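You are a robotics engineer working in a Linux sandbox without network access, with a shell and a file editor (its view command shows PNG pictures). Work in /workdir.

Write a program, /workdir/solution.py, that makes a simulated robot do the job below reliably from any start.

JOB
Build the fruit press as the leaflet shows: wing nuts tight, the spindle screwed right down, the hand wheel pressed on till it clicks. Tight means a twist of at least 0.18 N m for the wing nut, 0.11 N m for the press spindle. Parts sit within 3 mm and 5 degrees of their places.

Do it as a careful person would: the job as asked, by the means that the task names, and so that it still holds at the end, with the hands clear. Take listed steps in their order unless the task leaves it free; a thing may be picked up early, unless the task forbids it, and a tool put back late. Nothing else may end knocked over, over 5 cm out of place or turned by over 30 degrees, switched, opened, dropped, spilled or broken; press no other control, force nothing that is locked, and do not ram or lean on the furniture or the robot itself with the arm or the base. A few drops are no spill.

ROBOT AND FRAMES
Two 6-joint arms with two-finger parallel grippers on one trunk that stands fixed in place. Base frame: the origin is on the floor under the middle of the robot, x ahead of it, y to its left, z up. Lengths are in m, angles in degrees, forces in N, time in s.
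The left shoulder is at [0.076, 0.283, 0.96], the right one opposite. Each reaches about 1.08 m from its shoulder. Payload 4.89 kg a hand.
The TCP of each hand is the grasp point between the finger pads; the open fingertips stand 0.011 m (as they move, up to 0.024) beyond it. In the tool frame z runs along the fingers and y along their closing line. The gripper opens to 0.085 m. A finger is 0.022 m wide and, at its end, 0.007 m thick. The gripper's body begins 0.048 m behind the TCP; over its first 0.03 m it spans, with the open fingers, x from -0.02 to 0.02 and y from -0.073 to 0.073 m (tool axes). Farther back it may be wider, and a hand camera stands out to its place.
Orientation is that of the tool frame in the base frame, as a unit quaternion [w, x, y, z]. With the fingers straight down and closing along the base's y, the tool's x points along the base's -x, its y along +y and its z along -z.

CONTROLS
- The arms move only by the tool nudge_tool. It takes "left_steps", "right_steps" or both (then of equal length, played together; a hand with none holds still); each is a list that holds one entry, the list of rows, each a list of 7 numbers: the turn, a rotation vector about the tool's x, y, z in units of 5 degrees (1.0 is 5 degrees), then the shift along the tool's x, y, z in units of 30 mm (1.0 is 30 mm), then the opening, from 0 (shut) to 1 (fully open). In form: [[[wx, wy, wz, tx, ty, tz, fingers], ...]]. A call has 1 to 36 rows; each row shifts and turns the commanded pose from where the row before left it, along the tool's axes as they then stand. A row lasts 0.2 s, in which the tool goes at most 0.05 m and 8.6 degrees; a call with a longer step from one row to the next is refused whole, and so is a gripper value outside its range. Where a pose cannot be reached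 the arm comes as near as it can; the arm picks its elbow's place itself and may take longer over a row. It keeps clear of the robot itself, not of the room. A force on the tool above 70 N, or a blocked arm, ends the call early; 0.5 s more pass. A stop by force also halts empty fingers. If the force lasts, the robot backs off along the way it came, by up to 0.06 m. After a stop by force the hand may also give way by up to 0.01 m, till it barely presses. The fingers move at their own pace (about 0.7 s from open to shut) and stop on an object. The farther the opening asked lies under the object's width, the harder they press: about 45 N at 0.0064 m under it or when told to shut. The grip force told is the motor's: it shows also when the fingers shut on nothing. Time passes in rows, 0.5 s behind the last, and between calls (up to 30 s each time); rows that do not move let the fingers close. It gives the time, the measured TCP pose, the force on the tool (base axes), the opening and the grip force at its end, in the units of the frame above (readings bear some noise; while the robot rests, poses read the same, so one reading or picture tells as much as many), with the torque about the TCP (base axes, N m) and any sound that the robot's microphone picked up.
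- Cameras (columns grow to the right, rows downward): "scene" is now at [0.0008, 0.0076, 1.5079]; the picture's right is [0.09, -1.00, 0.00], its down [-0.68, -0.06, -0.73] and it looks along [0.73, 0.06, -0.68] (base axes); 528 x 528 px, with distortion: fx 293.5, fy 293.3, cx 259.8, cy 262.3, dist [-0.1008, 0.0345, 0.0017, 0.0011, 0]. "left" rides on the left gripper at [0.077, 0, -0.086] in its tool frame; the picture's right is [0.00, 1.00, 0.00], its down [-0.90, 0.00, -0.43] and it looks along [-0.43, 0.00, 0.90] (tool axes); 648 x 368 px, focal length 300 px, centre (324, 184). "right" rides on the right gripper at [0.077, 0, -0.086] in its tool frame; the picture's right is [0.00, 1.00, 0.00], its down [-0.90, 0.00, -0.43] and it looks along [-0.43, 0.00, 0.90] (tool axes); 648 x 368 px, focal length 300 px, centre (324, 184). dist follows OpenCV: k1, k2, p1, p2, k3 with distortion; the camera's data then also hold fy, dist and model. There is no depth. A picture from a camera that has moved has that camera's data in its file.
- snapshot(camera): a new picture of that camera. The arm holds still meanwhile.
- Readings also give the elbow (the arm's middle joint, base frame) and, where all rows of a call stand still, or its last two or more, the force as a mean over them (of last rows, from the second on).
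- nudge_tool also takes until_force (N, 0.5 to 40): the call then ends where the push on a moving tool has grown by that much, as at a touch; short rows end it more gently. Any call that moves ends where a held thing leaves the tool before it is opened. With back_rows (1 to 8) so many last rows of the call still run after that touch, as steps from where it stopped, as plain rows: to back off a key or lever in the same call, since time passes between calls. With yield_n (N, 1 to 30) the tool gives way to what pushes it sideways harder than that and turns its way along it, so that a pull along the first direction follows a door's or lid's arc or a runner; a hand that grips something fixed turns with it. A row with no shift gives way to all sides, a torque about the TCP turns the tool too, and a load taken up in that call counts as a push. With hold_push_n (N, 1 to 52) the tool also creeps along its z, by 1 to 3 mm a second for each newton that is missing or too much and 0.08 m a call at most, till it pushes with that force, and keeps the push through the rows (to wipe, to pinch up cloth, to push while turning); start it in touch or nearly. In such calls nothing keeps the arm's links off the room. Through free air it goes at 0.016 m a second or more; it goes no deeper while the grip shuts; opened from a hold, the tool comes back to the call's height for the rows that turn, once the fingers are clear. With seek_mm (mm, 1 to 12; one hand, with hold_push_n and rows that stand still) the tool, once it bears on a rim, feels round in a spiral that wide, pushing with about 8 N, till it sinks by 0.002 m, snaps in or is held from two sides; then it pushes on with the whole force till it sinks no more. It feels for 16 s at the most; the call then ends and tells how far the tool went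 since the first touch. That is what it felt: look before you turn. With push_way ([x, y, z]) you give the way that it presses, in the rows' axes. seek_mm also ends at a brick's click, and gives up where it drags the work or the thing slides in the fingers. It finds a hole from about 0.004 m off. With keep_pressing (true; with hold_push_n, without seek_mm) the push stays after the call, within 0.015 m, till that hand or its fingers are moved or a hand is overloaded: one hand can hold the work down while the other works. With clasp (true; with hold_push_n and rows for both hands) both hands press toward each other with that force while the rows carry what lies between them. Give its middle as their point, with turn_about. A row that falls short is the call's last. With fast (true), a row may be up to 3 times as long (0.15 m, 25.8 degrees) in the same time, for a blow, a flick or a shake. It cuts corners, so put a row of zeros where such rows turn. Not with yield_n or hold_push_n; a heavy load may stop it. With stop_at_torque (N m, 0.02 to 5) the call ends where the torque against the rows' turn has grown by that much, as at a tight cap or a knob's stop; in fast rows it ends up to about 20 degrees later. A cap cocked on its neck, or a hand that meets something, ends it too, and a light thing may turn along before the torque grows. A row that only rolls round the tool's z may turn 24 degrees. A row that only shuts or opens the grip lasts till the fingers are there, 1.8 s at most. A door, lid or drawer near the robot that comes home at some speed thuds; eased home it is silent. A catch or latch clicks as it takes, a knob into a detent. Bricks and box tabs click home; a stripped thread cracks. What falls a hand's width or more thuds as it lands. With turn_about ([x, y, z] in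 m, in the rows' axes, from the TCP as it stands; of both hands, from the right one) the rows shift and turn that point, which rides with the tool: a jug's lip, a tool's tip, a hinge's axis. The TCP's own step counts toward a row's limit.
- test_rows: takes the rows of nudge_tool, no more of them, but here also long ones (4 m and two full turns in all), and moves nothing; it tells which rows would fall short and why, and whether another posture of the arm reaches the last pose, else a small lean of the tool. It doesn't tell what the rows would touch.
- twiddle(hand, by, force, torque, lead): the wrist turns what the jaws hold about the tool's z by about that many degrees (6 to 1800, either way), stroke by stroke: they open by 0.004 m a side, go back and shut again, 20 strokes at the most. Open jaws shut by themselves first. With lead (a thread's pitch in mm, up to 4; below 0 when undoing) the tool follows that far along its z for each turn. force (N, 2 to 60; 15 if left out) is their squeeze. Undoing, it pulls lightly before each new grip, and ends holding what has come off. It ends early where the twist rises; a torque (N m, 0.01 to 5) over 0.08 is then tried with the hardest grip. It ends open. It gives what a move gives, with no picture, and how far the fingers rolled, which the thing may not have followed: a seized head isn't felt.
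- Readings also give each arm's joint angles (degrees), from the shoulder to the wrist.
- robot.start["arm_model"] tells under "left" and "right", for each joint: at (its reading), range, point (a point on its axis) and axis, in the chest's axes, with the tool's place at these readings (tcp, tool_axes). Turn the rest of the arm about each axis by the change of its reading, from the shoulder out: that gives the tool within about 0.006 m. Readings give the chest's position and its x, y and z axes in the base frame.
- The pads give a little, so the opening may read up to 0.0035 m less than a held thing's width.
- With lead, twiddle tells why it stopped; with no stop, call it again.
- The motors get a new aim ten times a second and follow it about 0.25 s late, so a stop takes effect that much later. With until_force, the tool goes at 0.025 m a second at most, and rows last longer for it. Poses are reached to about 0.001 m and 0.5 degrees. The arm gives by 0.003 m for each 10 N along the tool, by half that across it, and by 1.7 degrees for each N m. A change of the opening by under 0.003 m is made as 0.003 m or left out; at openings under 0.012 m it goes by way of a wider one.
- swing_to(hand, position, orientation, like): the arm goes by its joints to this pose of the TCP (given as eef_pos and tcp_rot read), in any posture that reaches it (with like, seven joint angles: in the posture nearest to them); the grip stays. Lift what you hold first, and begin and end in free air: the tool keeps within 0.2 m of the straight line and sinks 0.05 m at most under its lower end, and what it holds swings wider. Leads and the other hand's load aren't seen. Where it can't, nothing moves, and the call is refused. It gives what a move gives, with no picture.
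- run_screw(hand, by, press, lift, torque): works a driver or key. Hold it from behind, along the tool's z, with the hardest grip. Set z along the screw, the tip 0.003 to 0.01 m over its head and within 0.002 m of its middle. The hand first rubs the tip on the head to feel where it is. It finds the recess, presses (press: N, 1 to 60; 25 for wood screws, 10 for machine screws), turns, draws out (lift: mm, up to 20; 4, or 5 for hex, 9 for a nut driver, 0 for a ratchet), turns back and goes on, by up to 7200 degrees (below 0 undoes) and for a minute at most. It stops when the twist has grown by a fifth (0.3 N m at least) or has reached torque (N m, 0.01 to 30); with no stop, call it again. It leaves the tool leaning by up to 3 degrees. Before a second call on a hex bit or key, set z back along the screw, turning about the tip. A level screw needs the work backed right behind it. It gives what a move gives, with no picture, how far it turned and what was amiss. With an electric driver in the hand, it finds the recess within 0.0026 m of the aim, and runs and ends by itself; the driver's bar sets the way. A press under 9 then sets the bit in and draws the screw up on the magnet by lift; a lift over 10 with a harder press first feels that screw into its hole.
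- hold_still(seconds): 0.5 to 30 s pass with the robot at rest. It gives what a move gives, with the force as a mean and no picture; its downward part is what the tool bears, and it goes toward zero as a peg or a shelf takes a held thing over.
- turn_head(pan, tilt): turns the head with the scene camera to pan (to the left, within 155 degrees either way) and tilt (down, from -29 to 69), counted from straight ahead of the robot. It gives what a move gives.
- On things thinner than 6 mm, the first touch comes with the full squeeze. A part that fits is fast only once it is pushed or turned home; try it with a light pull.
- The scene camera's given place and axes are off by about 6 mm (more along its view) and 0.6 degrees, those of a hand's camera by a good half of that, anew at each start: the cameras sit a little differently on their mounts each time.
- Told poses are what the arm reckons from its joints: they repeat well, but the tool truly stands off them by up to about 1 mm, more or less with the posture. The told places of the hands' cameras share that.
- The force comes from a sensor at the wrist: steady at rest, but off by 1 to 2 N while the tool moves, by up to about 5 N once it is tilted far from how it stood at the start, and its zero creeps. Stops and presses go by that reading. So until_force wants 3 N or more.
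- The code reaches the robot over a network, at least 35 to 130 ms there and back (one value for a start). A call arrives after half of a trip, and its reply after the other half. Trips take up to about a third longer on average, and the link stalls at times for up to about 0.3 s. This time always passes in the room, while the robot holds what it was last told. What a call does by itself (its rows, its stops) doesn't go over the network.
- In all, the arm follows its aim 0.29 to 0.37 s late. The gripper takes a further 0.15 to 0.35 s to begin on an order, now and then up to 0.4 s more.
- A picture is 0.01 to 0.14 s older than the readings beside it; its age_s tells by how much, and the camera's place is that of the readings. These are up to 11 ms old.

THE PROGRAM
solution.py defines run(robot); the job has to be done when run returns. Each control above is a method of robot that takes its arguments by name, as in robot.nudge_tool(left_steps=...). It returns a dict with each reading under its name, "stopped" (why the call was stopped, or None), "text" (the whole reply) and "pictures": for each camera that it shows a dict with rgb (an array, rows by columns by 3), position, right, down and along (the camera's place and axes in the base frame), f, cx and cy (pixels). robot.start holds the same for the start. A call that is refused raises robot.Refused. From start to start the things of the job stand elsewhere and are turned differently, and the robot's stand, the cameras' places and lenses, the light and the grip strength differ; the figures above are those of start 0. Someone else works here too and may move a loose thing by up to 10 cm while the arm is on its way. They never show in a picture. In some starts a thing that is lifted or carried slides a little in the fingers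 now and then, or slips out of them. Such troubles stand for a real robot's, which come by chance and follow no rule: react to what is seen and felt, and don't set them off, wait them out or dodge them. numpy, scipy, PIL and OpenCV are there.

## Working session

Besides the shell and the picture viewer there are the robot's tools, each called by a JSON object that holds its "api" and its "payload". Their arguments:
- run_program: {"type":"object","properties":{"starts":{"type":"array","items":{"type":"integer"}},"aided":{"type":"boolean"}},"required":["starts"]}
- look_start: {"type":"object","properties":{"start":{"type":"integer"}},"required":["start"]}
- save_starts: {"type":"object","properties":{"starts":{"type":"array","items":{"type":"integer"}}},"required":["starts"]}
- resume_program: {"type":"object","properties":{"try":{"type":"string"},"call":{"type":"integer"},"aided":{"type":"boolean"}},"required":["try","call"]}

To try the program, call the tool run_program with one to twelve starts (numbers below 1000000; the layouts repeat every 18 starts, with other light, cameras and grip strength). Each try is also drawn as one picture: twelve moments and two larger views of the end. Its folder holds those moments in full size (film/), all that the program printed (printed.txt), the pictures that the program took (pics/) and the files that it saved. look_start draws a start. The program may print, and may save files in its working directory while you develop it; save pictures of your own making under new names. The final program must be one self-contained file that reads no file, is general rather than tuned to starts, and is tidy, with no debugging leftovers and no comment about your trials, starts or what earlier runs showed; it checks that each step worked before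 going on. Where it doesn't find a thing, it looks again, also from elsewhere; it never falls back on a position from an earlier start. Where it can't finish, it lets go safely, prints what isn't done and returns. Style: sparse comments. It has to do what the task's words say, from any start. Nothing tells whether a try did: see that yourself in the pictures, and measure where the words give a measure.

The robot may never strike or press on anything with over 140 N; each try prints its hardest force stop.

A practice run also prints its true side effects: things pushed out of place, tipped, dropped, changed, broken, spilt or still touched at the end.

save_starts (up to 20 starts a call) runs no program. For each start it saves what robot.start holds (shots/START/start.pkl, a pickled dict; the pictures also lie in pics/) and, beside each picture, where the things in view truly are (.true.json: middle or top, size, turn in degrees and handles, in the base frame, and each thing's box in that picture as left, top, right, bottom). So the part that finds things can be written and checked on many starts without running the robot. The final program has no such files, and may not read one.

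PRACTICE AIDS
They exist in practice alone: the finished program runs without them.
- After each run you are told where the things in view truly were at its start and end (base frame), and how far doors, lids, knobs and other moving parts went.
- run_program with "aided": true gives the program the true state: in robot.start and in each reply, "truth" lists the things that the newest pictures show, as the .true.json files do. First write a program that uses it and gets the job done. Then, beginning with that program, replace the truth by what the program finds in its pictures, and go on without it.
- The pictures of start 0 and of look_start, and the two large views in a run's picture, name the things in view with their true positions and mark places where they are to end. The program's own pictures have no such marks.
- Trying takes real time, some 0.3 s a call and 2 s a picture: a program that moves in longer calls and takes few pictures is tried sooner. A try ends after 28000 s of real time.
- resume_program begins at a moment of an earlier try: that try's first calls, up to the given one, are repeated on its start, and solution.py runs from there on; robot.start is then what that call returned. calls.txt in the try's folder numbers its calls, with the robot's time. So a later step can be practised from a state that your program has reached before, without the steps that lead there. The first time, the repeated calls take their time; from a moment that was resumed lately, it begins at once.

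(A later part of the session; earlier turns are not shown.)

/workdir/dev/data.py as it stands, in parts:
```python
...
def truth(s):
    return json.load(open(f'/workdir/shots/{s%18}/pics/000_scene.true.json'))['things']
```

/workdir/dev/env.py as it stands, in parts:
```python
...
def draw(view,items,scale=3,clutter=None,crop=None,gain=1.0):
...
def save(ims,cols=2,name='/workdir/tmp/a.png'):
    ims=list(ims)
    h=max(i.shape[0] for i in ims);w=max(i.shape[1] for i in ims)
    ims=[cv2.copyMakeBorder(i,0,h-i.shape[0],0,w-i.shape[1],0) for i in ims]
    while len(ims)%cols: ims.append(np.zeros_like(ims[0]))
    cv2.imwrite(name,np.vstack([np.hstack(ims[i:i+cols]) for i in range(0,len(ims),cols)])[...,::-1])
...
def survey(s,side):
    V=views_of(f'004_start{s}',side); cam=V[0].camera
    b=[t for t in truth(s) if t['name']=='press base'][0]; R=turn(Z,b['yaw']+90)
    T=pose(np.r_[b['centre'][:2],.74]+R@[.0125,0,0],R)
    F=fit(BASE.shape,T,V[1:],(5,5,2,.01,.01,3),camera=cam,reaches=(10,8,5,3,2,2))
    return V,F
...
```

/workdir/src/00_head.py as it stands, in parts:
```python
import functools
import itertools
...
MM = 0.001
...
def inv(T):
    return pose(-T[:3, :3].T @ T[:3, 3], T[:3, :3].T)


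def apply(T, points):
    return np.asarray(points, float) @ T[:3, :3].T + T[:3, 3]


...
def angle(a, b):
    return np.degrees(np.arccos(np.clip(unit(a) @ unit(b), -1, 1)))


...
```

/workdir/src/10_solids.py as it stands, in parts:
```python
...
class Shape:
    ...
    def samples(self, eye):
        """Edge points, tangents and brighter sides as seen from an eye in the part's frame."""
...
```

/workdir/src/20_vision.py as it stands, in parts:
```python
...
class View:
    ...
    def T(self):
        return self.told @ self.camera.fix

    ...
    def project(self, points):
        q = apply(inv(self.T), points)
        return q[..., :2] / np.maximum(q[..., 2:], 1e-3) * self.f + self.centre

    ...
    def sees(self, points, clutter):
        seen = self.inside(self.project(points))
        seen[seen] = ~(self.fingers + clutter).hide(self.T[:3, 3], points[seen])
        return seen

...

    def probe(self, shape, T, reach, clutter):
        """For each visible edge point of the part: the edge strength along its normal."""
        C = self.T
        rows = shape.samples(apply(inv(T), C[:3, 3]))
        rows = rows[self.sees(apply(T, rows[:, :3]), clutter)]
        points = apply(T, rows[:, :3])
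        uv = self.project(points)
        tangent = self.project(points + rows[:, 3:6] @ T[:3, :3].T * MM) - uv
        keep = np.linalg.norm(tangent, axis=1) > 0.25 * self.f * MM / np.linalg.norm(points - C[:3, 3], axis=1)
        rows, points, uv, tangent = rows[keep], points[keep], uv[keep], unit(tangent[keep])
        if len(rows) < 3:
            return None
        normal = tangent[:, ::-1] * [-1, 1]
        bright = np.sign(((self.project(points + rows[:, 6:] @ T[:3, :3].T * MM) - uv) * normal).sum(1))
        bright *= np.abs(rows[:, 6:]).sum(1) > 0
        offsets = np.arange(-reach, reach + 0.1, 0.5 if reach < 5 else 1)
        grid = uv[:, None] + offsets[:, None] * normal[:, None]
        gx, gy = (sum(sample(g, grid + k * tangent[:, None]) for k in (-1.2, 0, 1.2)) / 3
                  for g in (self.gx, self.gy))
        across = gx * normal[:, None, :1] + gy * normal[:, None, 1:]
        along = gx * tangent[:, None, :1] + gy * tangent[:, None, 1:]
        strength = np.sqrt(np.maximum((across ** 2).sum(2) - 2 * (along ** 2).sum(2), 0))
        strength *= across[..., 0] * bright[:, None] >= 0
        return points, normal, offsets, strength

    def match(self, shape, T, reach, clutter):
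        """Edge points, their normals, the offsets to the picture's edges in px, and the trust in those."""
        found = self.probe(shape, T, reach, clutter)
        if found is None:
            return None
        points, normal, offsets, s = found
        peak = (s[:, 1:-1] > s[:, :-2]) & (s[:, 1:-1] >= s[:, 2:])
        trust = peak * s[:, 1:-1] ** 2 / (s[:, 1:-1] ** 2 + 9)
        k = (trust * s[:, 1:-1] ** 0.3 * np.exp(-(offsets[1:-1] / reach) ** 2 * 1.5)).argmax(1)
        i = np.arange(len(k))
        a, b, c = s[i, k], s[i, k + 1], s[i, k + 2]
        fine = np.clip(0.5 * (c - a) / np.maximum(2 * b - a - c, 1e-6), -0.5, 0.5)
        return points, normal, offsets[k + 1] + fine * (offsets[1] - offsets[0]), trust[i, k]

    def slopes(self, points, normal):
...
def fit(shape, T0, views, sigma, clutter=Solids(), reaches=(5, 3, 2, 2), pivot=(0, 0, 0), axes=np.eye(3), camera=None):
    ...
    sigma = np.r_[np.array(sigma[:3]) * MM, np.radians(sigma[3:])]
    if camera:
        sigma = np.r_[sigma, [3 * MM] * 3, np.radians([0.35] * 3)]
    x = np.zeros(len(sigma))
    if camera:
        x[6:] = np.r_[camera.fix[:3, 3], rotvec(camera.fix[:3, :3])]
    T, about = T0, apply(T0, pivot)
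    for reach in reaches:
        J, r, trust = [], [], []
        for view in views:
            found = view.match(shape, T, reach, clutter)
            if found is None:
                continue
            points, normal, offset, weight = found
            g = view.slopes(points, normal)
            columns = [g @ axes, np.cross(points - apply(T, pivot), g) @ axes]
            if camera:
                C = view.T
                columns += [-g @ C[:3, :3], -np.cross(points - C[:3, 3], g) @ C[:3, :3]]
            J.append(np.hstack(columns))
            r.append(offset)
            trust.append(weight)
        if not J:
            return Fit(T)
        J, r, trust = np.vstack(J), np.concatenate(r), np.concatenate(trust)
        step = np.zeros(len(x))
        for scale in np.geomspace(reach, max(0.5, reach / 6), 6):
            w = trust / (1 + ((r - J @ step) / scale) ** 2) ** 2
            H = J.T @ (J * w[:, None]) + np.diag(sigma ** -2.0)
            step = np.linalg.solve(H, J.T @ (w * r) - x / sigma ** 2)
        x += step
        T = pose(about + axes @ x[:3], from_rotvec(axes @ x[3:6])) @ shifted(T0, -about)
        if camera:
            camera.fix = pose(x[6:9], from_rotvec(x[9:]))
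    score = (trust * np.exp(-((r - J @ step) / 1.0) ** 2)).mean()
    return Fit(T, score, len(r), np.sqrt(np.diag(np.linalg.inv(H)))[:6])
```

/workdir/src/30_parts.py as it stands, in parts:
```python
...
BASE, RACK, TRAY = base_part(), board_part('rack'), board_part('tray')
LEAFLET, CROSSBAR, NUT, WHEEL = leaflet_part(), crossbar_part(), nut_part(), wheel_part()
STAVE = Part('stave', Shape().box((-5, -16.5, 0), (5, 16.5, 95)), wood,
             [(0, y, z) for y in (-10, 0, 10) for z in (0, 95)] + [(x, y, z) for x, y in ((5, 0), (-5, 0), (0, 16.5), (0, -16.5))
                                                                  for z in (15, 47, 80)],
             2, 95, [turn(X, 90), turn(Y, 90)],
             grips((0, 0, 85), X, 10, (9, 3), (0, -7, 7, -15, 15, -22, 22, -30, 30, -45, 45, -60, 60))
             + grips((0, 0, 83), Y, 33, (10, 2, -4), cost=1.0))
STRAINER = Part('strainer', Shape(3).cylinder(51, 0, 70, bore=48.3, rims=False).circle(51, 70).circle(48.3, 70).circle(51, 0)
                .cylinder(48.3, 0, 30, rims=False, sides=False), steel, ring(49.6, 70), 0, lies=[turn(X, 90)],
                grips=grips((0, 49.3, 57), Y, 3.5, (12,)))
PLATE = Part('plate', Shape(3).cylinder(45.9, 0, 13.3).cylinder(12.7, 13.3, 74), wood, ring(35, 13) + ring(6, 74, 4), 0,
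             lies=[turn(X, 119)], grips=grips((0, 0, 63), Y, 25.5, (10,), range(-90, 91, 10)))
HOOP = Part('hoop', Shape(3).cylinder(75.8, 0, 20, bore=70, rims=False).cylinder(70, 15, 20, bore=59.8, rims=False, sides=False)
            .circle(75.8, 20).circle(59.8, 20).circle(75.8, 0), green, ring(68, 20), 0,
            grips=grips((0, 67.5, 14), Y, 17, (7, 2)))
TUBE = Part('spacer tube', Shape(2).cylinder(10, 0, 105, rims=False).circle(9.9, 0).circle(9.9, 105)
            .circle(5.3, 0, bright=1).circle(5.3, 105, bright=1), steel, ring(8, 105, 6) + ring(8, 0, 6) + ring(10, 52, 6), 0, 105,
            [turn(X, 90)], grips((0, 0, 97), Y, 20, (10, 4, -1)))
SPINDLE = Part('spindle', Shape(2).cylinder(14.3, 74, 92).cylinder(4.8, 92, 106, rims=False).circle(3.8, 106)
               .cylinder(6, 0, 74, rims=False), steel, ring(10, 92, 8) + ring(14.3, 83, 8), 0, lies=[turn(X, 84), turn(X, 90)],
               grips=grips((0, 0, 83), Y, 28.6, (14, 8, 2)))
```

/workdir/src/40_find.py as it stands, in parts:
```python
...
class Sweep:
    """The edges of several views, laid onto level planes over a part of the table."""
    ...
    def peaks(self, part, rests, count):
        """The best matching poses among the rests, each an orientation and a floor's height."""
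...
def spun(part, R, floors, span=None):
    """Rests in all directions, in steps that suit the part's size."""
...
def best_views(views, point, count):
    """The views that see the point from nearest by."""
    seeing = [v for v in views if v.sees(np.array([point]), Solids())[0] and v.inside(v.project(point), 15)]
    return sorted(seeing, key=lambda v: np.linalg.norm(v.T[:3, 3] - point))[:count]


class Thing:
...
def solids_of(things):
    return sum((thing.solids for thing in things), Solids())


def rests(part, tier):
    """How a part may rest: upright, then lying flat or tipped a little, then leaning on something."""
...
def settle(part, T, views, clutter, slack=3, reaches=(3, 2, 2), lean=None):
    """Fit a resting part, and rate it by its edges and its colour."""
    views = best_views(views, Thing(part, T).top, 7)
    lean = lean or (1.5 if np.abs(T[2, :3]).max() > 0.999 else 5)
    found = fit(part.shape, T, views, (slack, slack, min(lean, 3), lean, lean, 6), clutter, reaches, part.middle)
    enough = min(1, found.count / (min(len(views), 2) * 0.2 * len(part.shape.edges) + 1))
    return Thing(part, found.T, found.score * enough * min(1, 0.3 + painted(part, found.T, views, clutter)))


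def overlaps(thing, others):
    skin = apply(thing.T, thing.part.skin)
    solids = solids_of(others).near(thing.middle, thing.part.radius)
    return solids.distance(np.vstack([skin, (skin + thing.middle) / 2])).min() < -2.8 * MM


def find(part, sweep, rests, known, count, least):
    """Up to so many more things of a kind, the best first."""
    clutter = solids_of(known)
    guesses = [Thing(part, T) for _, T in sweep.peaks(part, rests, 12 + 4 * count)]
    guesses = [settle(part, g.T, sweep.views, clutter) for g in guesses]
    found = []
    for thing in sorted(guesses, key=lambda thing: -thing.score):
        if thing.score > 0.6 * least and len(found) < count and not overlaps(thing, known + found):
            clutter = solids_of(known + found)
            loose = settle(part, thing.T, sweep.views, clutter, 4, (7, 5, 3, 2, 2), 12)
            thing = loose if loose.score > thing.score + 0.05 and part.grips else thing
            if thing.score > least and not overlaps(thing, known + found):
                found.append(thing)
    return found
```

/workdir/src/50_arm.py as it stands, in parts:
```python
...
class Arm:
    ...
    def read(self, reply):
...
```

```bash
cd /workdir; cat dev/build.py dev/debug.py dev/env.py dev/data.py tmp/v.py tmp/f2.py; ls runs | head -50; ls shots | head -30
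```

```text
import sys,glob
# build.py [experiment file]: concatenates src/*.py (+ experiment) into solution.py; lines ending in '#dbg' are kept only in experiments
src=''.join(open(f).read() for f in sorted(glob.glob('/workdir/src/*.py')))
if len(sys.argv)>1:
    src+='\n'+open('/workdir/dev/debug.py').read()+''.join('\n'+open(f).read() for f in sys.argv[1:])
else:
    src=''.join(l for l in src.splitlines(True) if not l.rstrip().endswith('#dbg'))
compile(src,'solution.py','exec')
open('/workdir/solution.py','w').write(src); print(len(src.splitlines()),'lines')
import time as _time, pickle as _pickle, traceback as _tb
np.set_printoptions(precision=4, suppress=True, linewidth=170)
_now=[0]
def log(*a):
    with open('log.txt','a') as f: print(f'{_now[0]:.0f}',*a,file=f)
def show(T): return f'[{T[0,3]*1000:.1f} {T[1,3]*1000:.1f} {T[2,3]*1000:.1f}] y{heading(T[:3,0]):.1f} t{min(angle(T[:3,2],Z),angle(T[:3,2],-Z)):.1f}'
def diff(A,B): return f'{((B[:3,3]-A[:3,3])*1000).round(2)} {np.degrees(rotvec(B[:3,:3]@A[:3,:3].T)).round(2)}'
_read=Arm.read
def _r(self,reply):
    _now[0]=reply['time']; return _read(self,reply)
Arm.read=_r
import sys,glob,time
sys.path.insert(0,'/workdir/dev')
from data import *
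def log(*a): pass
def diff(A,B): return f'{((B[:3,3]-A[:3,3])*1000).round(2)} {np.degrees(rotvec(B[:3,:3]@A[:3,:3].T)).round(2)}'
for _f in sorted(glob.glob('/workdir/src/*.py')):
    exec(compile(open(_f).read(),_f,'exec'),globals())
np.set_printoptions(precision=4,suppress=True,linewidth=170)
_DOWN=np.diag([-1.,1.,-1.])
def mount_of(run,side):
    p=load_pic(f'/workdir/runs/{run}/pics/000_{side}.png'); s=int(run.split('start')[1])
    try:
        d=pickle.load(open(f'/workdir/shots/{s}/start.pkl','rb')); q=d[side+'_tcp_rot']
        tool=pose(d[side+'_eef_pos'],Rotation.from_quat([*q[1:],q[0]]).as_matrix())
        return inv(tool)@pose(p['position'],np.c_[p['right'],p['down'],p['along']])
    except FileNotFoundError:
        return pose([0.077,0,-0.086],np.array([[0,1,0],[-0.9035,0,-0.4286],[-0.4286,0,0.9035]]).T)
def views_of(run,side,cam=None,width=0.0853):
    cam=cam or Camera(); M=mount_of(run,side); out=[]
    for p in pics(run,side):
        C=pose(p['position'],np.c_[p['right'],p['down'],p['along']])
        v=View(p,cam,pose(C[:3,3],camera_axes(p)),C@inv(M),width); v.file=p['file']; v.raw=p['rgb']; out.append(v)
    return out
def draw(view,items,scale=3,clutter=None,crop=None,gain=1.0):
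    im=cv2.resize(np.clip(view.raw*gain,0,255).astype('u1'),None,fx=scale,fy=scale,interpolation=cv2.INTER_CUBIC)
    cols=[(255,255,0),(0,255,255),(255,0,255),(255,60,60),(60,60,255),(0,255,0)]
    for k,(shape,T) in enumerate(items):
        rows=shape.samples(apply(inv(T),view.T[:3,3])); pts=apply(T,rows[:,:3])
        pts=pts[view.sees(pts,clutter or Solids())]
        for u in (view.project(pts)+0.5)*scale-0.5:
            cv2.circle(im,(int(u[0]*16),int(u[1]*16)),12,cols[k%6],-1,cv2.LINE_AA,4)
    if crop is not None:
        c=(view.project(np.array(crop[0],float))*scale).astype(int); h=int(crop[1]*scale)
        im=cv2.copyMakeBorder(im,h,h,h,h,0); c=np.clip(c,0,view.size*scale).astype(int)
        im=im[c[1]:c[1]+2*h,c[0]:c[0]+2*h]
    return np.ascontiguousarray(im[::-1,::-1])
def save(ims,cols=2,name='/workdir/tmp/a.png'):
    ims=list(ims)
    h=max(i.shape[0] for i in ims);w=max(i.shape[1] for i in ims)
    ims=[cv2.copyMakeBorder(i,0,h-i.shape[0],0,w-i.shape[1],0) for i in ims]
    while len(ims)%cols: ims.append(np.zeros_like(ims[0]))
    cv2.imwrite(name,np.vstack([np.hstack(ims[i:i+cols]) for i in range(0,len(ims),cols)])[...,::-1])
def learn(make,params,T,views,free=None,sigma=(5,5,5,1,1,5),reaches=(3,2,2,1.5),clutter=None,camera=None):
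    """joint fit of shape parameters (mm) and pose"""
    params=dict(params); free=free or list(params); clutter=clutter or Solids(); p0=dict(params)
    for reach in reaches:
        S=make(**params); T=fit(S,T,views,sigma,clutter,(reach,),camera=camera).T
        hide=Solids.hide
        def allrows(sh,eye):
            Solids.hide=lambda s,e,p,slack=0:np.zeros(len(p),bool)
            r=sh.samples(eye); Solids.hide=hide; return r
        D=[make(**{**params,k:params[k]+0.002}) for k in free]
        J=[];R=[];W=[]
        for v in views:
            m=v.match(S,T,reach,clutter)
            if m is None: continue
            pts,n,off,w=m; g=v.slopes(pts,n); eye=apply(inv(T),v.T[:3,3])
            A=apply(T,allrows(S,eye)[:,:3])
            from scipy.spatial import cKDTree
            idx=cKDTree(A).query(pts)[1]
            cols=[]
            for d in D:
                B=apply(T,allrows(d,eye)[:,:3])
                cols.append(((B[idx]-A[idx])*g).sum(1)/0.002 if len(B)==len(A) else np.zeros(len(pts)))
            C=v.T
            extra=[-g@C[:3,:3]*MM,-np.cross(pts-C[:3,3],g)@C[:3,:3]*np.radians(1)] if camera else []
            J.append(np.c_[np.array(cols).T,g*MM,np.cross(pts-T[:3,3],g)*np.radians(1),*extra]);R.append(off);W.append(w)
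        J=np.vstack(J);R=np.concatenate(R);W=np.concatenate(W)
        pr=np.r_[np.full(len(free),1/4.),1/np.array(sigma,float)**2,[1/9]*3*bool(camera),[1/.12]*3*bool(camera)]; st=np.zeros(J.shape[1])
        for sc in np.geomspace(reach,0.5,6):
            w=W/(1+((R-J@st)/sc)**2)**2; st=np.linalg.solve(J.T@(J*w[:,None])+np.diag(pr),J.T@(w*R))
        for k,d in zip(free,st): params[k]+=d
        n=len(free); T=pose(T[:3,3]+st[n:n+3]*MM,from_rotvec(np.radians(st[n+3:n+6]))@T[:3,:3])
        if camera: camera.fix=camera.fix@pose(st[n+6:n+9]*MM,from_rotvec(np.radians(st[n+9:])))
    f=fit(make(**params),T,views,sigma,clutter,(2,))
    return {k:round(float(v),2) for k,v in params.items()},f
def show(T): return f'{T[:3,3]*1000} yaw {heading(T[:3,0]):.2f} tilt {angle(T[:3,2],Z):.2f}'
def ray_hit(v,uv,z):
    d=v.T[:3,:3]@np.r_[(np.array(uv,float)-v.centre)/v.f,1]; c=v.T[:3,3]; return c+d*(z-c[2])/d[2]
def triangulate(obs):
    A=np.zeros((3,3));b=np.zeros(3)
    for v,uv in obs:
        d=unit(v.T[:3,:3]@np.r_[(np.array(uv,float)-v.centre)/v.f,1]); M=np.eye(3)-np.outer(d,d); A+=M; b+=M@v.T[:3,3]
    return np.linalg.solve(A,b)
def plane(v,o,ex,ey,w,h,res=0.1,gain=1.0,step=5):
    """picture on the plane o + x ex + y ey, x in w, y in h (mm), with a grid"""
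    xs=np.arange(w[0],w[1],res); ys=np.arange(h[1],h[0],-res)
    Pp=np.array(o)+(xs[None,:,None]*np.array(ex)+ys[:,None,None]*np.array(ey))*MM
    im=np.clip(cv2.remap(v.raw,v.project(Pp).astype('f4'),None,cv2.INTER_CUBIC)*gain,0,255).astype('u1')
    for gx in range(int(np.ceil(w[0]/step))*step,int(w[1]),step):
        for gy in range(int(np.ceil(h[0]/step))*step,int(h[1]),step):
            cv2.circle(im,(int((gx-w[0])/res),int((h[1]-gy)/res)),1,(0,255,255) if gx%10 or gy%10 else (255,0,255),-1)
    for gy in range(int(np.ceil(h[0]/10))*10,int(h[1]),10): cv2.putText(im,str(gy),(0,int((h[1]-gy)/res)+4),0,0.4,(255,255,0),1)
    for gx in range(int(np.ceil(w[0]/10))*10,int(w[1]),10): cv2.putText(im,str(gx),(int((gx-w[0])/res)-8,12),0,0.4,(255,255,0),1)
    return im
def side(v,o,w,h,res=0.1,gain=1.0):
    d=unit((np.array(o)-v.T[:3,3])*[1,1,0]); return plane(v,o,np.cross(d,Z),Z,(-w,w),h,res,gain)
def flip(uv,s=1): return (647-uv[0]/s,367-uv[1]/s)
def true_pose(t):
    """pose in my part frame (upright things only)"""
    return np.array(t['centre'])
def survey(s,side):
    V=views_of(f'004_start{s}',side); cam=V[0].camera
    b=[t for t in truth(s) if t['name']=='press base'][0]; R=turn(Z,b['yaw']+90)
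    T=pose(np.r_[b['centre'][:2],.74]+R@[.0125,0,0],R)
    F=fit(BASE.shape,T,V[1:],(5,5,2,.01,.01,3),camera=cam,reaches=(10,8,5,3,2,2))
    return V,F
class FakeRobot:
    Refused=Exception
    def __init__(self,s=0): self.start=pickle.load(open(f'/workdir/shots/{s}/start.pkl','rb'))
import json,glob,os,pickle,cv2,numpy as np
def load_pic(png):
    d=json.load(open(png[:-4]+'.json'))
    for k in('position','right','down','along','dist'):
        if k in d: d[k]=np.array(d[k],float)
    d['rgb']=cv2.imread(png)[...,::-1].copy(); d['file']=png
    return d
def pics(run,cam):
    return [load_pic(p) for p in sorted(glob.glob(f'/workdir/runs/{run}/pics/*_{cam}.png'))]
def truth(s):
    return json.load(open(f'/workdir/shots/{s%18}/pics/000_scene.true.json'))['things']
import sys,cv2,numpy as np
# v.py out scale cols files...
out,sc,cols=sys.argv[1],float(sys.argv[2]),int(sys.argv[3])
ims=[]
for f in sys.argv[4:]:
    im=cv2.imread(f)
    if ('left' in f or 'right' in f) and 'raw' not in out: im=im[::-1,::-1]
    im=cv2.resize(im,None,fx=sc,fy=sc,interpolation=cv2.INTER_CUBIC if sc>1 else cv2.INTER_AREA)
    cv2.putText(im,f.split('/')[-1][:-4],(3,14),0,0.5,(0,255,255),1)
    ims.append(im)
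h=max(i.shape[0] for i in ims);w=max(i.shape[1] for i in ims)
ims=[cv2.copyMakeBorder(i,0,h-i.shape[0],0,w-i.shape[1],0) for i in ims]
while len(ims)%cols: ims.append(np.zeros_like(ims[0]))
cv2.imwrite(out,np.vstack([np.hstack(ims[i:i+cols]) for i in range(0,len(ims),cols)]))
exec(open('dev/env.py').read())
I=np.eye(3)
names={'stave':'oak stave','hoop':'top hoop','spacer tube':'spacer tube','strainer':'pulp strainer','plate':'pressing plate','crossbar':'crossbar'}
def rep(part,found,s):
    tr=[x for x in truth(s) if x['name']==names.get(part.name)]
    return ' '.join(f"{t.score:.2f}"+(f"/{min(np.linalg.norm(t.middle-x['centre']) for x in tr)*1000:.0f}" if tr else '')+(f't{angle(t.T[:3,2],Z):.0f}' if angle(t.T[:3,2],Z)>3 else '') for t in found)
for s in map(int,sys.argv[1:]):
    t=time.time(); V,B=survey(s,'left'); b=B.T[:3,3]; known=[Thing(BASE,B.T)]; out=[]
    S=Sweep(V[1:],b+[-.26,-.12,0],b+[.4,.6,0])
    def go(part,n,fixed=None,quiet=False):
        o=part.name[:6]
        for tier in range(1 if fixed else 3):
            f=find(part,S,fixed or rests(part,tier),known,n,0.2 if fixed else .38); known.extend(f); n-=len(f)
            o+=f' {tier}:'+(rep(part,f,s) if not(quiet and tier==0) else f'{len(f)} min {min(x.score for x in f):.2f}')
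            if not n: break
        out.append(o)
    go(RACK,1,spun(RACK,I,(.74,),(-20,20))); go(LEAFLET,1,spun(LEAFLET,I,(.74,),(-20,20))); out.append(str(((known[-1].T[:3,3]-b)*1000).round())); go(HOOP,1); go(TUBE,2); go(STAVE,10,quiet=True)
    print(s,' | '.join(out),f'{time.time()-t:.0f}s')
    ims=[draw(V[i],[(k.part.shape,k.T) for k in known],1) for i in(9,)]
    t=time.time(); V,B=survey(s,'right'); known=[Thing(BASE,B.T)]; out=[]
    S=Sweep(V[1:],b+[-.26,-.62,0],b+[.3,.05,0])
    go(CROSSBAR,1); go(STRAINER,1); go(PLATE,1); go(WHEEL,1); go(SPINDLE,1); go(TRAY,1,spun(TRAY,I,(.74,),(-20,20))); go(NUT,2)
    print('   ',' | '.join(out),f'{time.time()-t:.0f}s')
    ims+=[draw(V[i],[(k.part.shape,k.T) for k in known],1) for i in(8,)]
    save(ims,2,f'tmp/s{s}.png')
002_start0
003_start0
004_start0
004_start1
004_start10
004_start11
004_start14
004_start16
004_start17
004_start2
004_start3
004_start4
004_start5
004_start7
005_start0
006_start0
007_start0
0
1
10
11
12
13
14
15
16
17
2
3
4
5
6
7
8
9
```

View /workdir/start0/pics/000_scene.png

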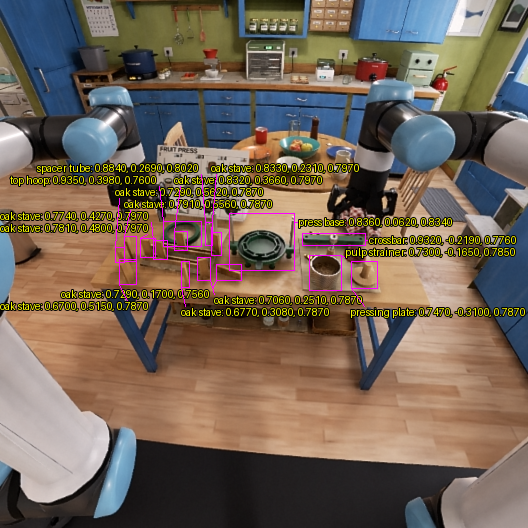

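```bash
cd /workdir; ls runs/004_start0 runs/004_start0/pics tmp pics; cat runs/004_start0/calls.txt | cut -c1-150 | head -50; python3 -c "
import json
for t in json.load(open('shots/0/pics/000_scene.true.json'))['things']: print(t)
" | cut -c1-260
```

```text
pics:

runs/004_start0:
calls.txt
film
film.png
pics
printed.txt
solution.py

runs/004_start0/pics:
000_left.json
000_left.png
000_right.json
000_right.png
000_scene.json
000_scene.png
005_left.json
005_left.png
007_left.json
007_left.png
010_left.json
010_left.png
012_left.json
012_left.png
015_left.json
015_left.png
017_left.json
017_left.png
019_left.json
019_left.png
022_left.json
022_left.png
024_left.json
024_left.png
026_left.json
026_left.png
029_left.json
029_left.png
031_left.json
031_left.png
035_left.json
035_left.png
037_left.json
037_left.png
039_left.json
039_left.png
042_left.json
042_left.png
044_left.json
044_left.png
046_left.json
046_left.png
049_left.json
049_left.png
054_right.json
054_right.png
057_right.json
057_right.png
059_right.json
059_right.png
062_right.json
062_right.png
064_right.json
064_right.png
067_right.json
067_right.png
069_right.json
069_right.png
071_right.json
071_right.png
074_right.json
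074_right.png
078_right.json
078_right.png
080_right.json
080_right.png
082_right.json
082_right.png
085_right.json
085_right.png

tmp:
a.png
b.png
ba.py
base.py
base2.py
c.png
cal_003_start0_left.npy
cal_003_start0_right.npy
cal_004_start0_left.npy
cal_004_start0_right.npy
d.png
e.png
e1.py
f1.py
f2.py
m0.png
m1.png
m1.py
m2.py
m3.py
m4.py
m5.py
m6.py
m7.py
m8.py
mont.py
o1.txt
o2.txt
reach.py
rect.py
s0.png
s1.png
s10.png
s11.png
s14.png
s16.png
s17.png
s2.png
s3.png
s4.png
s5.png
s7.png
t.py
v.py
1 1.5 s nudge_tool
2 4.3 s nudge_tool
3 7.1 s nudge_tool
4 7.2 s snapshot
5 9.8 s nudge_tool
6 9.9 s snapshot
7 12.4 s nudge_tool
8 12.6 s snapshot
9 15.2 s nudge_tool
10 15.3 s snapshot
11 18.2 s nudge_tool
12 18.3 s snapshot
13 20.1 s nudge_tool
14 20.2 s snapshot
15 22.0 s nudge_tool
16 22.1 s snapshot
17 23.5 s nudge_tool
18 23.6 s snapshot
19 25.6 s nudge_tool
20 25.7 s snapshot
21 27.3 s nudge_tool
22 27.4 s snapshot
23 29.2 s nudge_tool
24 29.3 s snapshot
25 31.1 s nudge_tool
26 31.2 s snapshot
27 34.0 s nudge_tool
28 36.8 s nudge_tool
29 36.9 s snapshot
30 38.7 s nudge_tool
31 38.8 s snapshot
32 40.6 s nudge_tool
33 40.7 s snapshot
34 42.2 s nudge_tool
35 42.3 s snapshot
36 44.5 s nudge_tool
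37 44.6 s snapshot
38 46.0 s nudge_tool
39 46.0 s snapshot
40 48.8 s nudge_tool
41 48.9 s snapshot
42 53.1 s nudge_tool
43 55.9 s nudge_tool
44 59.2 s nudge_tool
45 59.3 s snapshot
46 61.9 s nudge_tool
47 62.0 s snapshot
48 64.5 s nudge_tool
49 64.6 s snapshot
50 67.2 s nudge_tool
{'name': 'press base', 'centre': [0.836, 0.062, 0.834], 'size': [0.248, 0.211, 0.187], 'yaw': -91.0, 'tilt': 0, 'foot_top_z': [0.74, 0.927], 'box': [229, 213, 294, 270]}
{'name': 'oak stave', 'centre': [0.781, 0.48, 0.797], 'size': [0.033, 0.01, 0.095], 'yaw': -97.0, 'tilt': 0, 'foot_top_z': [0.75, 0.845], 'box': [140, 238, 155, 257]}
{'name': 'oak stave', 'centre': [0.774, 0.427, 0.797], 'size': [0.033, 0.01, 0.095], 'yaw': -97.0, 'tilt': 0, 'foot_top_z': [0.75, 0.845], 'box': [153, 240, 167, 259]}
{'name': 'oak stave', 'centre': [0.791, 0.556, 0.787], 'size': [0.033, 0.01, 0.095], 'yaw': -167.0, 'tilt': 0, 'foot_top_z': [0.74, 0.835], 'box': [124, 236, 136, 261]}
{'name': 'oak stave', 'centre': [0.729, 0.17, 0.756], 'size': [0.033, 0.01, 0.095], 'yaw': -110.0, 'tilt': 90, 'foot_top_z': [0.74, 0.773], 'box': [216, 264, 241, 280]}
{'name': 'oak stave', 'centre': [0.706, 0.251, 0.787], 'size': [0.033, 0.01, 0.095], 'yaw': -67.0, 'tilt': 0, 'foot_top_z': [0.74, 0.835], 'box': [197, 257, 210, 280]}
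{'name': 'oak stave', 'centre': [0.67, 0.515, 0.787], 'size': [0.033, 0.01, 0.095], 'yaw': 159.0, 'tilt': 0, 'foot_top_z': [0.74, 0.835], 'box': [119, 259, 136, 284]}
{'name': 'oak stave', 'centre': [0.729, 0.562, 0.787], 'size': [0.033, 0.01, 0.095], 'yaw': 48.0, 'tilt': 0, 'foot_top_z': [0.74, 0.835], 'box': [115, 247, 124, 262]}
{'name': 'oak stave', 'centre': [0.832, 0.366, 0.797], 'size': [0.033, 0.01, 0.095], 'yaw': -97.0, 'tilt': 0, 'foot_top_z': [0.75, 0.845], 'box': [174, 231, 187, 250]}
{'name': 'oak stave', 'centre': [0.677, 0.308, 0.787], 'size': [0.033, 0.01, 0.095], 'yaw': 12.0, 'tilt': 0, 'foot_top_z': [0.74, 0.835], 'box': [181, 261, 189, 287]}
{'name': 'oak stave', 'centre': [0.833, 0.231, 0.797], 'size': [0.033, 0.01, 0.095], 'yaw': -121.0, 'tilt': 0, 'foot_top_z': [0.75, 0.845], 'box': [211, 232, 221, 255]}
{'name': 'pulp strainer', 'centre': [0.73, -0.165, 0.785], 'size': [0.102, 0.102, 0.07], 'yaw': 54.0, 'tilt': 0, 'foot_top_z': [0.75, 0.82], 'box': [309, 255, 341, 290]}
{'name': 'top hoop', 'centre': [0.935, 0.398, 0.76], 'size': [0.152, 0.152, 0.02], 'yaw': -97.0, 'tilt': 0, 'foot_top_z': [0.75, 0.77], 'box': [163, 221, 201, 246]}
{'name': 'pressing plate', 'centre': [0.747, -0.31, 0.787], 'size': [0.092, 0.092, 0.074], 'yaw': -175.0, 'tilt': 0, 'foot_top_z': [0.75, 0.824], 'box': [351, 261, 377, 288]}
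{'name': 'crossbar', 'centre': [0.932, -0.219, 0.776], 'size': [0.248, 0.032, 0.028], 'yaw': -88.0, 'tilt': 0, 'foot_top_z': [0.762, 0.79], 'box': [302, 233, 365, 245]}
{'name': 'spacer tube', 'centre': [0.884, 0.269, 0.802], 'size': [0.02, 0.02, 0.105], 'yaw': -97.0, 'tilt': 0, 'foot_top_z': [0.75, 0.855], 'box': [205, 222, 212, 245]}
```

```bash
cd /workdir; cat runs/004_start0/solution.py | tail -50; python3 tmp/v.py tmp/a.png 0.75 3 runs/004_start0/pics/{005,010,017,022,026,031,035,044,049}_left.png runs/004_start0/pics/{054,064,074}_right.png
```

```text
def tool_R(yaw,tilt=0,toward=0):
    # yaw about vertical, then lean so that the fingers point toward azimuth 'toward'
    ax=np.array([np.sin(np.radians(toward)),-np.cos(np.radians(toward)),0])
    return Rot.from_rotvec(ax*np.radians(tilt)).as_matrix()@rz(yaw)@DOWN
def look(target,dist,R,up=0.0):
    ray=CAM_R@np.array([0,-up,1.]); ray/=np.linalg.norm(ray)
    return np.array(target)-R@(ray*dist+CAM_P)
def safe_go(A,p,R,g=None,zsafe=1.03):
    q,m=ik(A.side,p,R)
    if m<0.002 or abs(q[5])>174:
        print('skip',p,q,m); return False
    # choose the way round that keeps the last joint in range
    q0,_=ik(A.side,A.p,A.R)
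    if abs(q[5]-q0[5])>150:
        Rm=tool_R(0)
        a=-q0[0] if A.side=='left' else q0[0]
        mid=(q[5]+q0[5])/2
        Rm=A.R@rz((mid-q0[5])*(-1 if A.side=='left' else 1))
        if abs(ik(A.side,A.p,Rm)[0][5]-mid)>5: Rm=A.R@rz(-(mid-q0[5])*(-1 if A.side=='left' else 1))
        A.go(A.p,Rm)
    A.go(p,R,g); return True
def view(A,tg,yaw,tilt,dist,up=0.12,zmin=0.965):
    sh=np.array([0.06,0.42 if A.side=='left' else -0.42])
    tow=np.degrees(np.arctan2(tg[1]-sh[1],tg[0]-sh[0]))
    for extra in range(0,50,5):
        for dy in (0,-10,10,-20,20):
            R=tool_R(yaw+dy,tilt+extra,tow); d=dist
            while look(tg,d,R,up)[2]<zmin and d<0.6: d+=0.01
            p=look(tg,d,R,up); q,m=ik(A.side,p,R)
            if m>0.012 and abs(q[5])<170:
                safe_go(A,p,R); A.snap(); return
    print('no view',tg)
def run(robot):
    L=Arm(robot,'left'); Rr=Arm(robot,'right')
    T={t['name']:t for t in robot.start['truth']}
    t0=time.time()
    b=np.array(T['press base']['centre']); b[2]=0.79; b[0]+=0.018
    Rr.go([0.55,-0.3,1.05],DOWN)
    for yaw,tilt in [(130,15),(65,0),(0,0),(-70,10),(-150,25)]:
        view(L,b,yaw,tilt,0.28)
    G=[(0.16,0.06),(0.16,0.25),(0.03,0.22),(0.04,0.44),(-0.11,0.44),(-0.12,0.25),(-0.12,0.06)]
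    for g in G: view(L,b+[g[0],g[1],0],-150,10,0.28)
    for g in G[::-1]: view(L,b+[g[0],g[1],0],0,0,0.28)
    safe_go(L,np.array([0.55,0.45,1.05]),DOWN)
    for yaw,tilt in [(-130,15),(-60,0),(0,0),(70,10),(160,25)]:
        view(Rr,b,yaw,tilt,0.28)
    G=[(0.1,-0.2),(0.03,-0.35),(-0.1,-0.42),(-0.1,-0.22)]
    for g in G: view(Rr,b+[g[0],g[1],0],150,10,0.28)
    for g in G[::-1]: view(Rr,b+[g[0],g[1],0],0,0,0.28)
    print(time.time()-t0)
```

View /workdir/tmp/a.png

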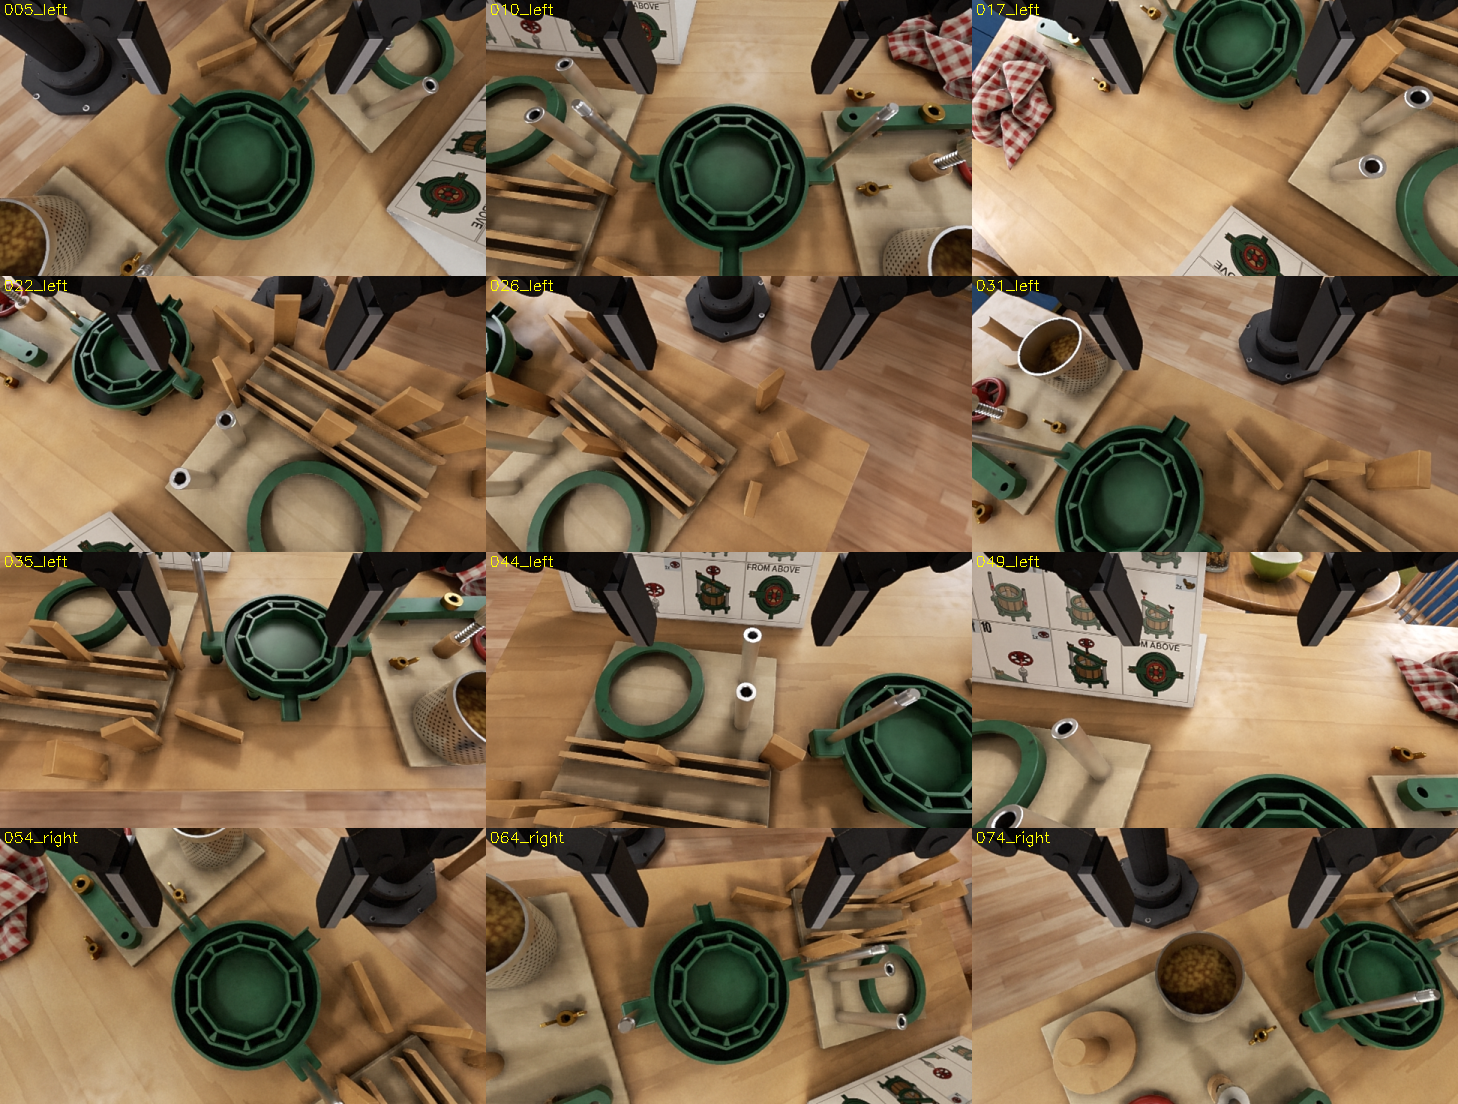

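```bash
cd /workdir; python3 - <<'E'
import re
p='src/20_vision.py'; s=open(p).read()
s=s.replace('''    def probe(self, shape''','''    def without(self, things):
        """This view with the edges of known things rubbed out."""
        mask = np.ones(self.size[::-1], np.float32)
        clutter = solids_of(things)
        for thing in things:
            rows = thing.part.shape.samples(apply(inv(thing.T), self.T[:3, 3]))
            rows = rows[self.sees(apply(thing.T, rows[:, :3]), clutter)]
            ends = [self.project(apply(thing.T, rows[:, :3] + k * rows[:, 3:6] * thing.part.shape.step * MM)) for k in (-0.6, 0.6)]
            cv2.polylines(mask, np.round(np.stack(ends, 1)).astype(np.int32), False, 0, 3)
        view = copy.copy(self)
        mask = cv2.GaussianBlur(mask, (0, 0), 0.8)[..., None]
        view.gx, view.gy = self.gx * mask, self.gy * mask
        view.ridges = self.ridges * np.dstack([mask ** 2] * 3 + [np.ones_like(mask)])
        return view

    def probe(self, shape''')
s=s.replace("return points, normal, offsets, strength\n","return points, normal, offsets, strength, np.abs(rows[:, 3:6]).argmax(1)\n")
s=s.replace("points, normal, offsets, s = found","points, normal, offsets, s, ways = found")
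s=s.replace("trust[i, k]\n","trust[i, k], ways\n")
s=s.replace('the offsets to the picture\'s edges in px, and the trust in those.','the offsets to the picture\'s edges in px, the trust in those, and their ways.')
s=s.replace("J, r, trust = [], [], []","J, r, trust, ways = [], [], [], []")
s=s.replace("points, normal, offset, weight = found","points, normal, offset, weight, way = found")
s=s.replace("            trust.append(weight)\n","            trust.append(weight)\n            ways.append(way)\n")
s=s.replace("J, r, trust = np.vstack(J), np.concatenate(r), np.concatenate(trust)","J, r, trust, ways = map(np.concatenate, (J, r, trust, ways))")
s=s.replace("    score = (trust * np.exp(-((r - J @ step) / 1.0) ** 2)).mean()\n","    score = np.average(trust * np.exp(-(r - J @ step) ** 2), weights=np.bincount(ways)[ways] ** -0.5)\n")
open(p,'w').write(s)
p='src/00_head.py'; s=open(p).read(); s=s.replace("import functools","import copy\nimport functools"); open(p,'w').write(s)
p='src/40_find.py'; s=open(p).read()
s=s.replace("    views = best_views(views, Thing(part, T).top, 7)\n","    views = best_views(views, Thing(part, T).top, 7) if part.grips else views\n")
s=s[:s.index('def find(')]+'''def find(part, sweep, rests, known, count, least):
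    """Up to so many more things of a kind, the best first."""
    clutter = solids_of(known)
    guesses = [settle(part, T, sweep.views, clutter) for _, T in sweep.peaks(part, rests, (12 if part.grips else 1) + 4 * count)]
    found = []
    for thing in sorted(guesses, key=lambda thing: -thing.score):
        if thing.score > 0.6 * least and len(found) < count and not (part.grips and overlaps(thing, known + found)):
            clutter = solids_of(known + found)
            loose = settle(part, thing.T, sweep.views, clutter, 4, (7, 5, 3, 2, 2), 12 if part.grips else 1)
            thing = loose if loose.score > max(thing.score + 0.05, least + 0.08) else thing
            if thing.score > least and not (part.grips and overlaps(thing, known + found)):
                found.append(thing)
    return found
'''
open(p,'w').write(s)
E
sed -i 's/pts,n,off,w=m;/pts,n,off,w,_=m;/' dev/env.py
cat > tmp/f2.py <<'E'
exec(open('dev/env.py').read())
I=np.eye(3)
names={'stave':'oak stave','hoop':'top hoop','spacer tube':'spacer tube','strainer':'pulp strainer','plate':'pressing plate','crossbar':'crossbar'}
def rep(part,found,s):
    tr=[x for x in truth(s) if x['name']==names.get(part.name)]
    return ' '.join(f"{t.score:.2f}"+(f"/{min(np.linalg.norm(t.middle-x['centre']) for x in tr)*1000:.0f}" if tr else '')+(f't{angle(t.T[:3,2],Z):.0f}' if angle(t.T[:3,2],Z)>3 else '') for t in found)
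for s in map(int,sys.argv[1:]):
    t=time.time(); V,B=survey(s,'left'); b=B.T[:3,3]; known=[Thing(BASE,B.T)]; out=[]
    box=b+[-.26,-.12,0],b+[.45,.6,0]; S=Sweep(V[1:],*box)
    def go(part,n,fixed=None,quiet=False):
        o=part.name[:4]; W=S
        for tier in range(1 if fixed else 3):
            f=find(part,W,fixed or rests(part,tier),known,n,0.15 if fixed else .42); known.extend(f); n-=len(f)
            o+=f' {tier}:'+(rep(part,f,s) if not(quiet and tier==0) else f'{len(f)} '+rep(part,sorted(f,key=lambda x:x.score)[:2],s))
            if not n: break
            W=Sweep([v.without(known) for v in V[1:]],*box)
        out.append(o)
    go(RACK,1,spun(RACK,I,(.74,),(-20,20))); go(LEAFLET,1,spun(LEAFLET,I,(.74,),(-20,20))); out.append(str(((known[-1].T[:3,3]-b)*1000).round())); go(HOOP,1); go(TUBE,2); go(STAVE,10,quiet=True)
    print(s,'|'.join(out),f'{time.time()-t:.0f}s')
    ims=[draw(V[i],[(k.part.shape,k.T) for k in known],1) for i in(9,)]
    t=time.time(); V,B=survey(s,'right'); known=[Thing(BASE,B.T)]; out=[]
    box=b+[-.26,-.62,0],b+[.3,.05,0]; S=Sweep(V[1:],*box)
    go(TRAY,1,spun(TRAY,I,(.74,),(-20,20)));out.append(str(((known[-1].T[:3,3]-b)*1000).round())); go(CROSSBAR,1); go(STRAINER,1); go(PLATE,1); go(WHEEL,1); go(SPINDLE,1);  go(NUT,2)
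    print('   ','|'.join(out),f'{time.time()-t:.0f}s')
    ims+=[draw(V[i],[(k.part.shape,k.T) for k in known],1) for i in(8,)]
    save(ims,2,f'tmp/s{s}.png')
E
export OMP_NUM_THREADS=1 OPENBLAS_NUM_THREADS=1; (python3 tmp/f2.py 0 1 2 3 4 5 > tmp/o1.txt 2>&1 &  python3 tmp/f2.py 7 10 11 14 16 17 > tmp/o2.txt 2>&1; wait); cat tmp/o1.txt tmp/o2.txt
```

```text
0 rack 0:0.68|leaf 0:0.63|[230. 305.   3.]|hoop 0:0.77/2|spac 0:0.62/70 0.61/0|stav 0:9 0.49/1 0.54/1 1:0.64/1t90 11s
    tray 0:0.54|[ -26. -285.   -1.]|cros 0:0.76/1|stra 0:0.59/1|plat 0:0.54/2|hand 0:0.66|spin 0:0.55|wing 0:0.64 0.60 9s
1 rack 0:0.68|leaf 0:0.64|[254. 296.   2.]|hoop 0:0.73/1|spac 0:0.67/2 0.64/71|stav 0:8 0.51/2 0.53/2 1:0.65/2t90 2: 32s
    tray 0:0.48|[   8. -328.   -0.]|cros 0:0.67/2|stra 0:0.55/1|plat 0:0.61/2t11|hand 0:0.58|spin 0:0.50|wing 0:0.50 0.46 8s
2 rack 0:0.57|leaf 0:0.55|[248. 327.   1.]|hoop 0:0.72/3|spac 0:0.58/71 0.57/2|stav 0:9 0.47/2 0.47/1 1:0.55/2t90 11s
    tray 0:0.55|[ -10. -335.   -2.]|cros 0:0.82/2|stra 0:0.66/2|plat 0: 1:0.61/1t8|hand 0:0.64|spin 0:0.64|wing 0:0.64 0.61 14s
3 rack 0:0.67|leaf 0:0.52|[239. 315.   2.]|hoop 0:0.70/2|spac 0:0.57/71 0.55/2|stav 0:9 0.43/1 0.44/1 1:0.57/2t90 12s
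    tray 0:0.54|[  -8. -297.   -1.]|cros 0:0.70/1|stra 0:0.60/1|plat 0:0.61/0t8|hand 0:0.63|spin 0:0.55|wing 0:0.55 0.52 9s
4 rack 0:0.68|leaf 0:0.61|[239. 298.   3.]|hoop 0:0.70/1|spac 0:0.64/1 0.63/1|stav 0:9 0.44/136 0.51/1 1:0.65/0t90 11s
    tray 0:0.47|[  12. -287.    0.]|cros 0:0.68/1|stra 0:0.55/1|plat 0:0.51/2|hand 0:0.63|spin 0:0.51|wing 0:0.56 0.50 9s
5 rack 0:0.68|leaf 0:0.63|[231. 315.   3.]|hoop 0:0.73/2|spac 0:0.67/2 0.66/70|stav 0:9 0.53/1 0.54/1 1:0.60/2t90 11s
    tray 0:0.47|[   5. -311.    2.]|cros 0:0.68/2|stra 0:0.52/3|plat 0: 1:0.61/2t11|hand 0:0.62|spin 0:0.55|wing 0:0.54 0.50 14s
7 rack 0:0.71|leaf 0:0.61|[280. 290.   0.]|hoop 0:0.74/1|spac 0:0.69/70 0.68/1|stav 0:9 0.53/2 0.56/1 1:0.65/1t90 12s
    tray 0:0.48|[  11. -346.   -1.]|cros 0:0.77/1|stra 0:0.65/1|plat 0:0.61/1|hand 0:0.61|spin 0:0.63|wing 0:0.63 0.64 9s
10 rack 0:0.64|leaf 0:0.52|[216. 285.   3.]|hoop 0:0.70/2|spac 0:0.66/73 0.64/3|stav 0:9 0.49/2 0.51/2 1:0.54/3t81 11s
    tray 0:0.50|[  -7. -303.   -2.]|cros 0:0.79/1|stra 0:0.66/1|plat 0:0.56/1|hand 0:0.66|spin 0:0.59|wing 0:0.64 0.63 9s
11 rack 0:0.57|leaf 0:0.51|[271. 284.  -1.]|hoop 0:0.68/2|spac 0:0.59/2 0.55/71|stav 0:10 0.47/2 0.48/2 8s
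    tray 0:0.53|[   7. -314.    1.]|cros 0:0.71/1|stra 0:0.67/1|plat 0:0.53/1|hand 0:0.67|spin 0:0.55|wing 0:0.58 1:0.43t33 16s
14 rack 0:0.71|leaf 0:0.59|[262. 321.   3.]|hoop 0:0.75/1|spac 0:0.65/1 0.64/71|stav 0:8 0.49/1 0.50/1 1: 2:0.57/1t70 32s
    tray 0:0.54|[  -5. -329.   -0.]|cros 0:0.76/1|stra 0:0.65/1|plat 0:0.61/2t8|hand 0:0.64|spin 0:0.55|wing 0:0.65 0.56 9s
16 rack 0:0.68|leaf 0:0.62|[296. 326.  -0.]|hoop 0:0.75/1|spac 0:0.62/1 0.61/69|stav 0:9 0.46/2 0.49/1 1:0.57/2t90 12s
    tray 0:0.44|[  42. -334.   -2.]|cros 0:0.69/1|stra 0:0.58/0|plat 0:0.56/0|hand 0:0.62|spin 0:0.53|wing 0:0.57 1: 2: 26s
17 rack 0:0.54|leaf 0:0.51|[256. 337.   2.]|hoop 0:0.66/2|spac 0:0.53/70 0.52/1|stav 0:8 0.43/1 0.43/1 1:0.48/2t90 2: 30s
    tray 0:0.46|[  -2. -299.   -0.]|cros 0:0.70/1|stra 0:0.53/1|plat 0:0.49/1|hand 0:0.57|spin 0:0.56|wing 0:0.56 0.50 8s
```

```bash
cd /workdir; python3 - <<'E'
exec(open('dev/env.py').read())
for s in (1,14,17):
    b=[t for t in truth(s) if t['name']=='press base'][0]['centre']
    print(s,[((np.array(t['centre'])-b)[:2].round(2).tolist(),t['centre'][2],t['tilt']) for t in truth(s) if t['name']=='oak stave' and t['tilt']>2], len([t for t in truth(s) if t['name']=='oak stave']))
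E
python3 tmp/v.py tmp/a.png 0.95 1 tmp/s1.png tmp/s14.png tmp/s17.png tmp/s16.png
```

```text
1 [([-0.07, 0.1], 0.745, 90), ([-0.15, 0.31], 0.745, 90)] 10
14 [([-0.1, 0.41], 0.752, 87), ([0.24, 0.24], 0.762, 70)] 10
17 [([0.11, 0.11], 0.745, 90)] 10
```

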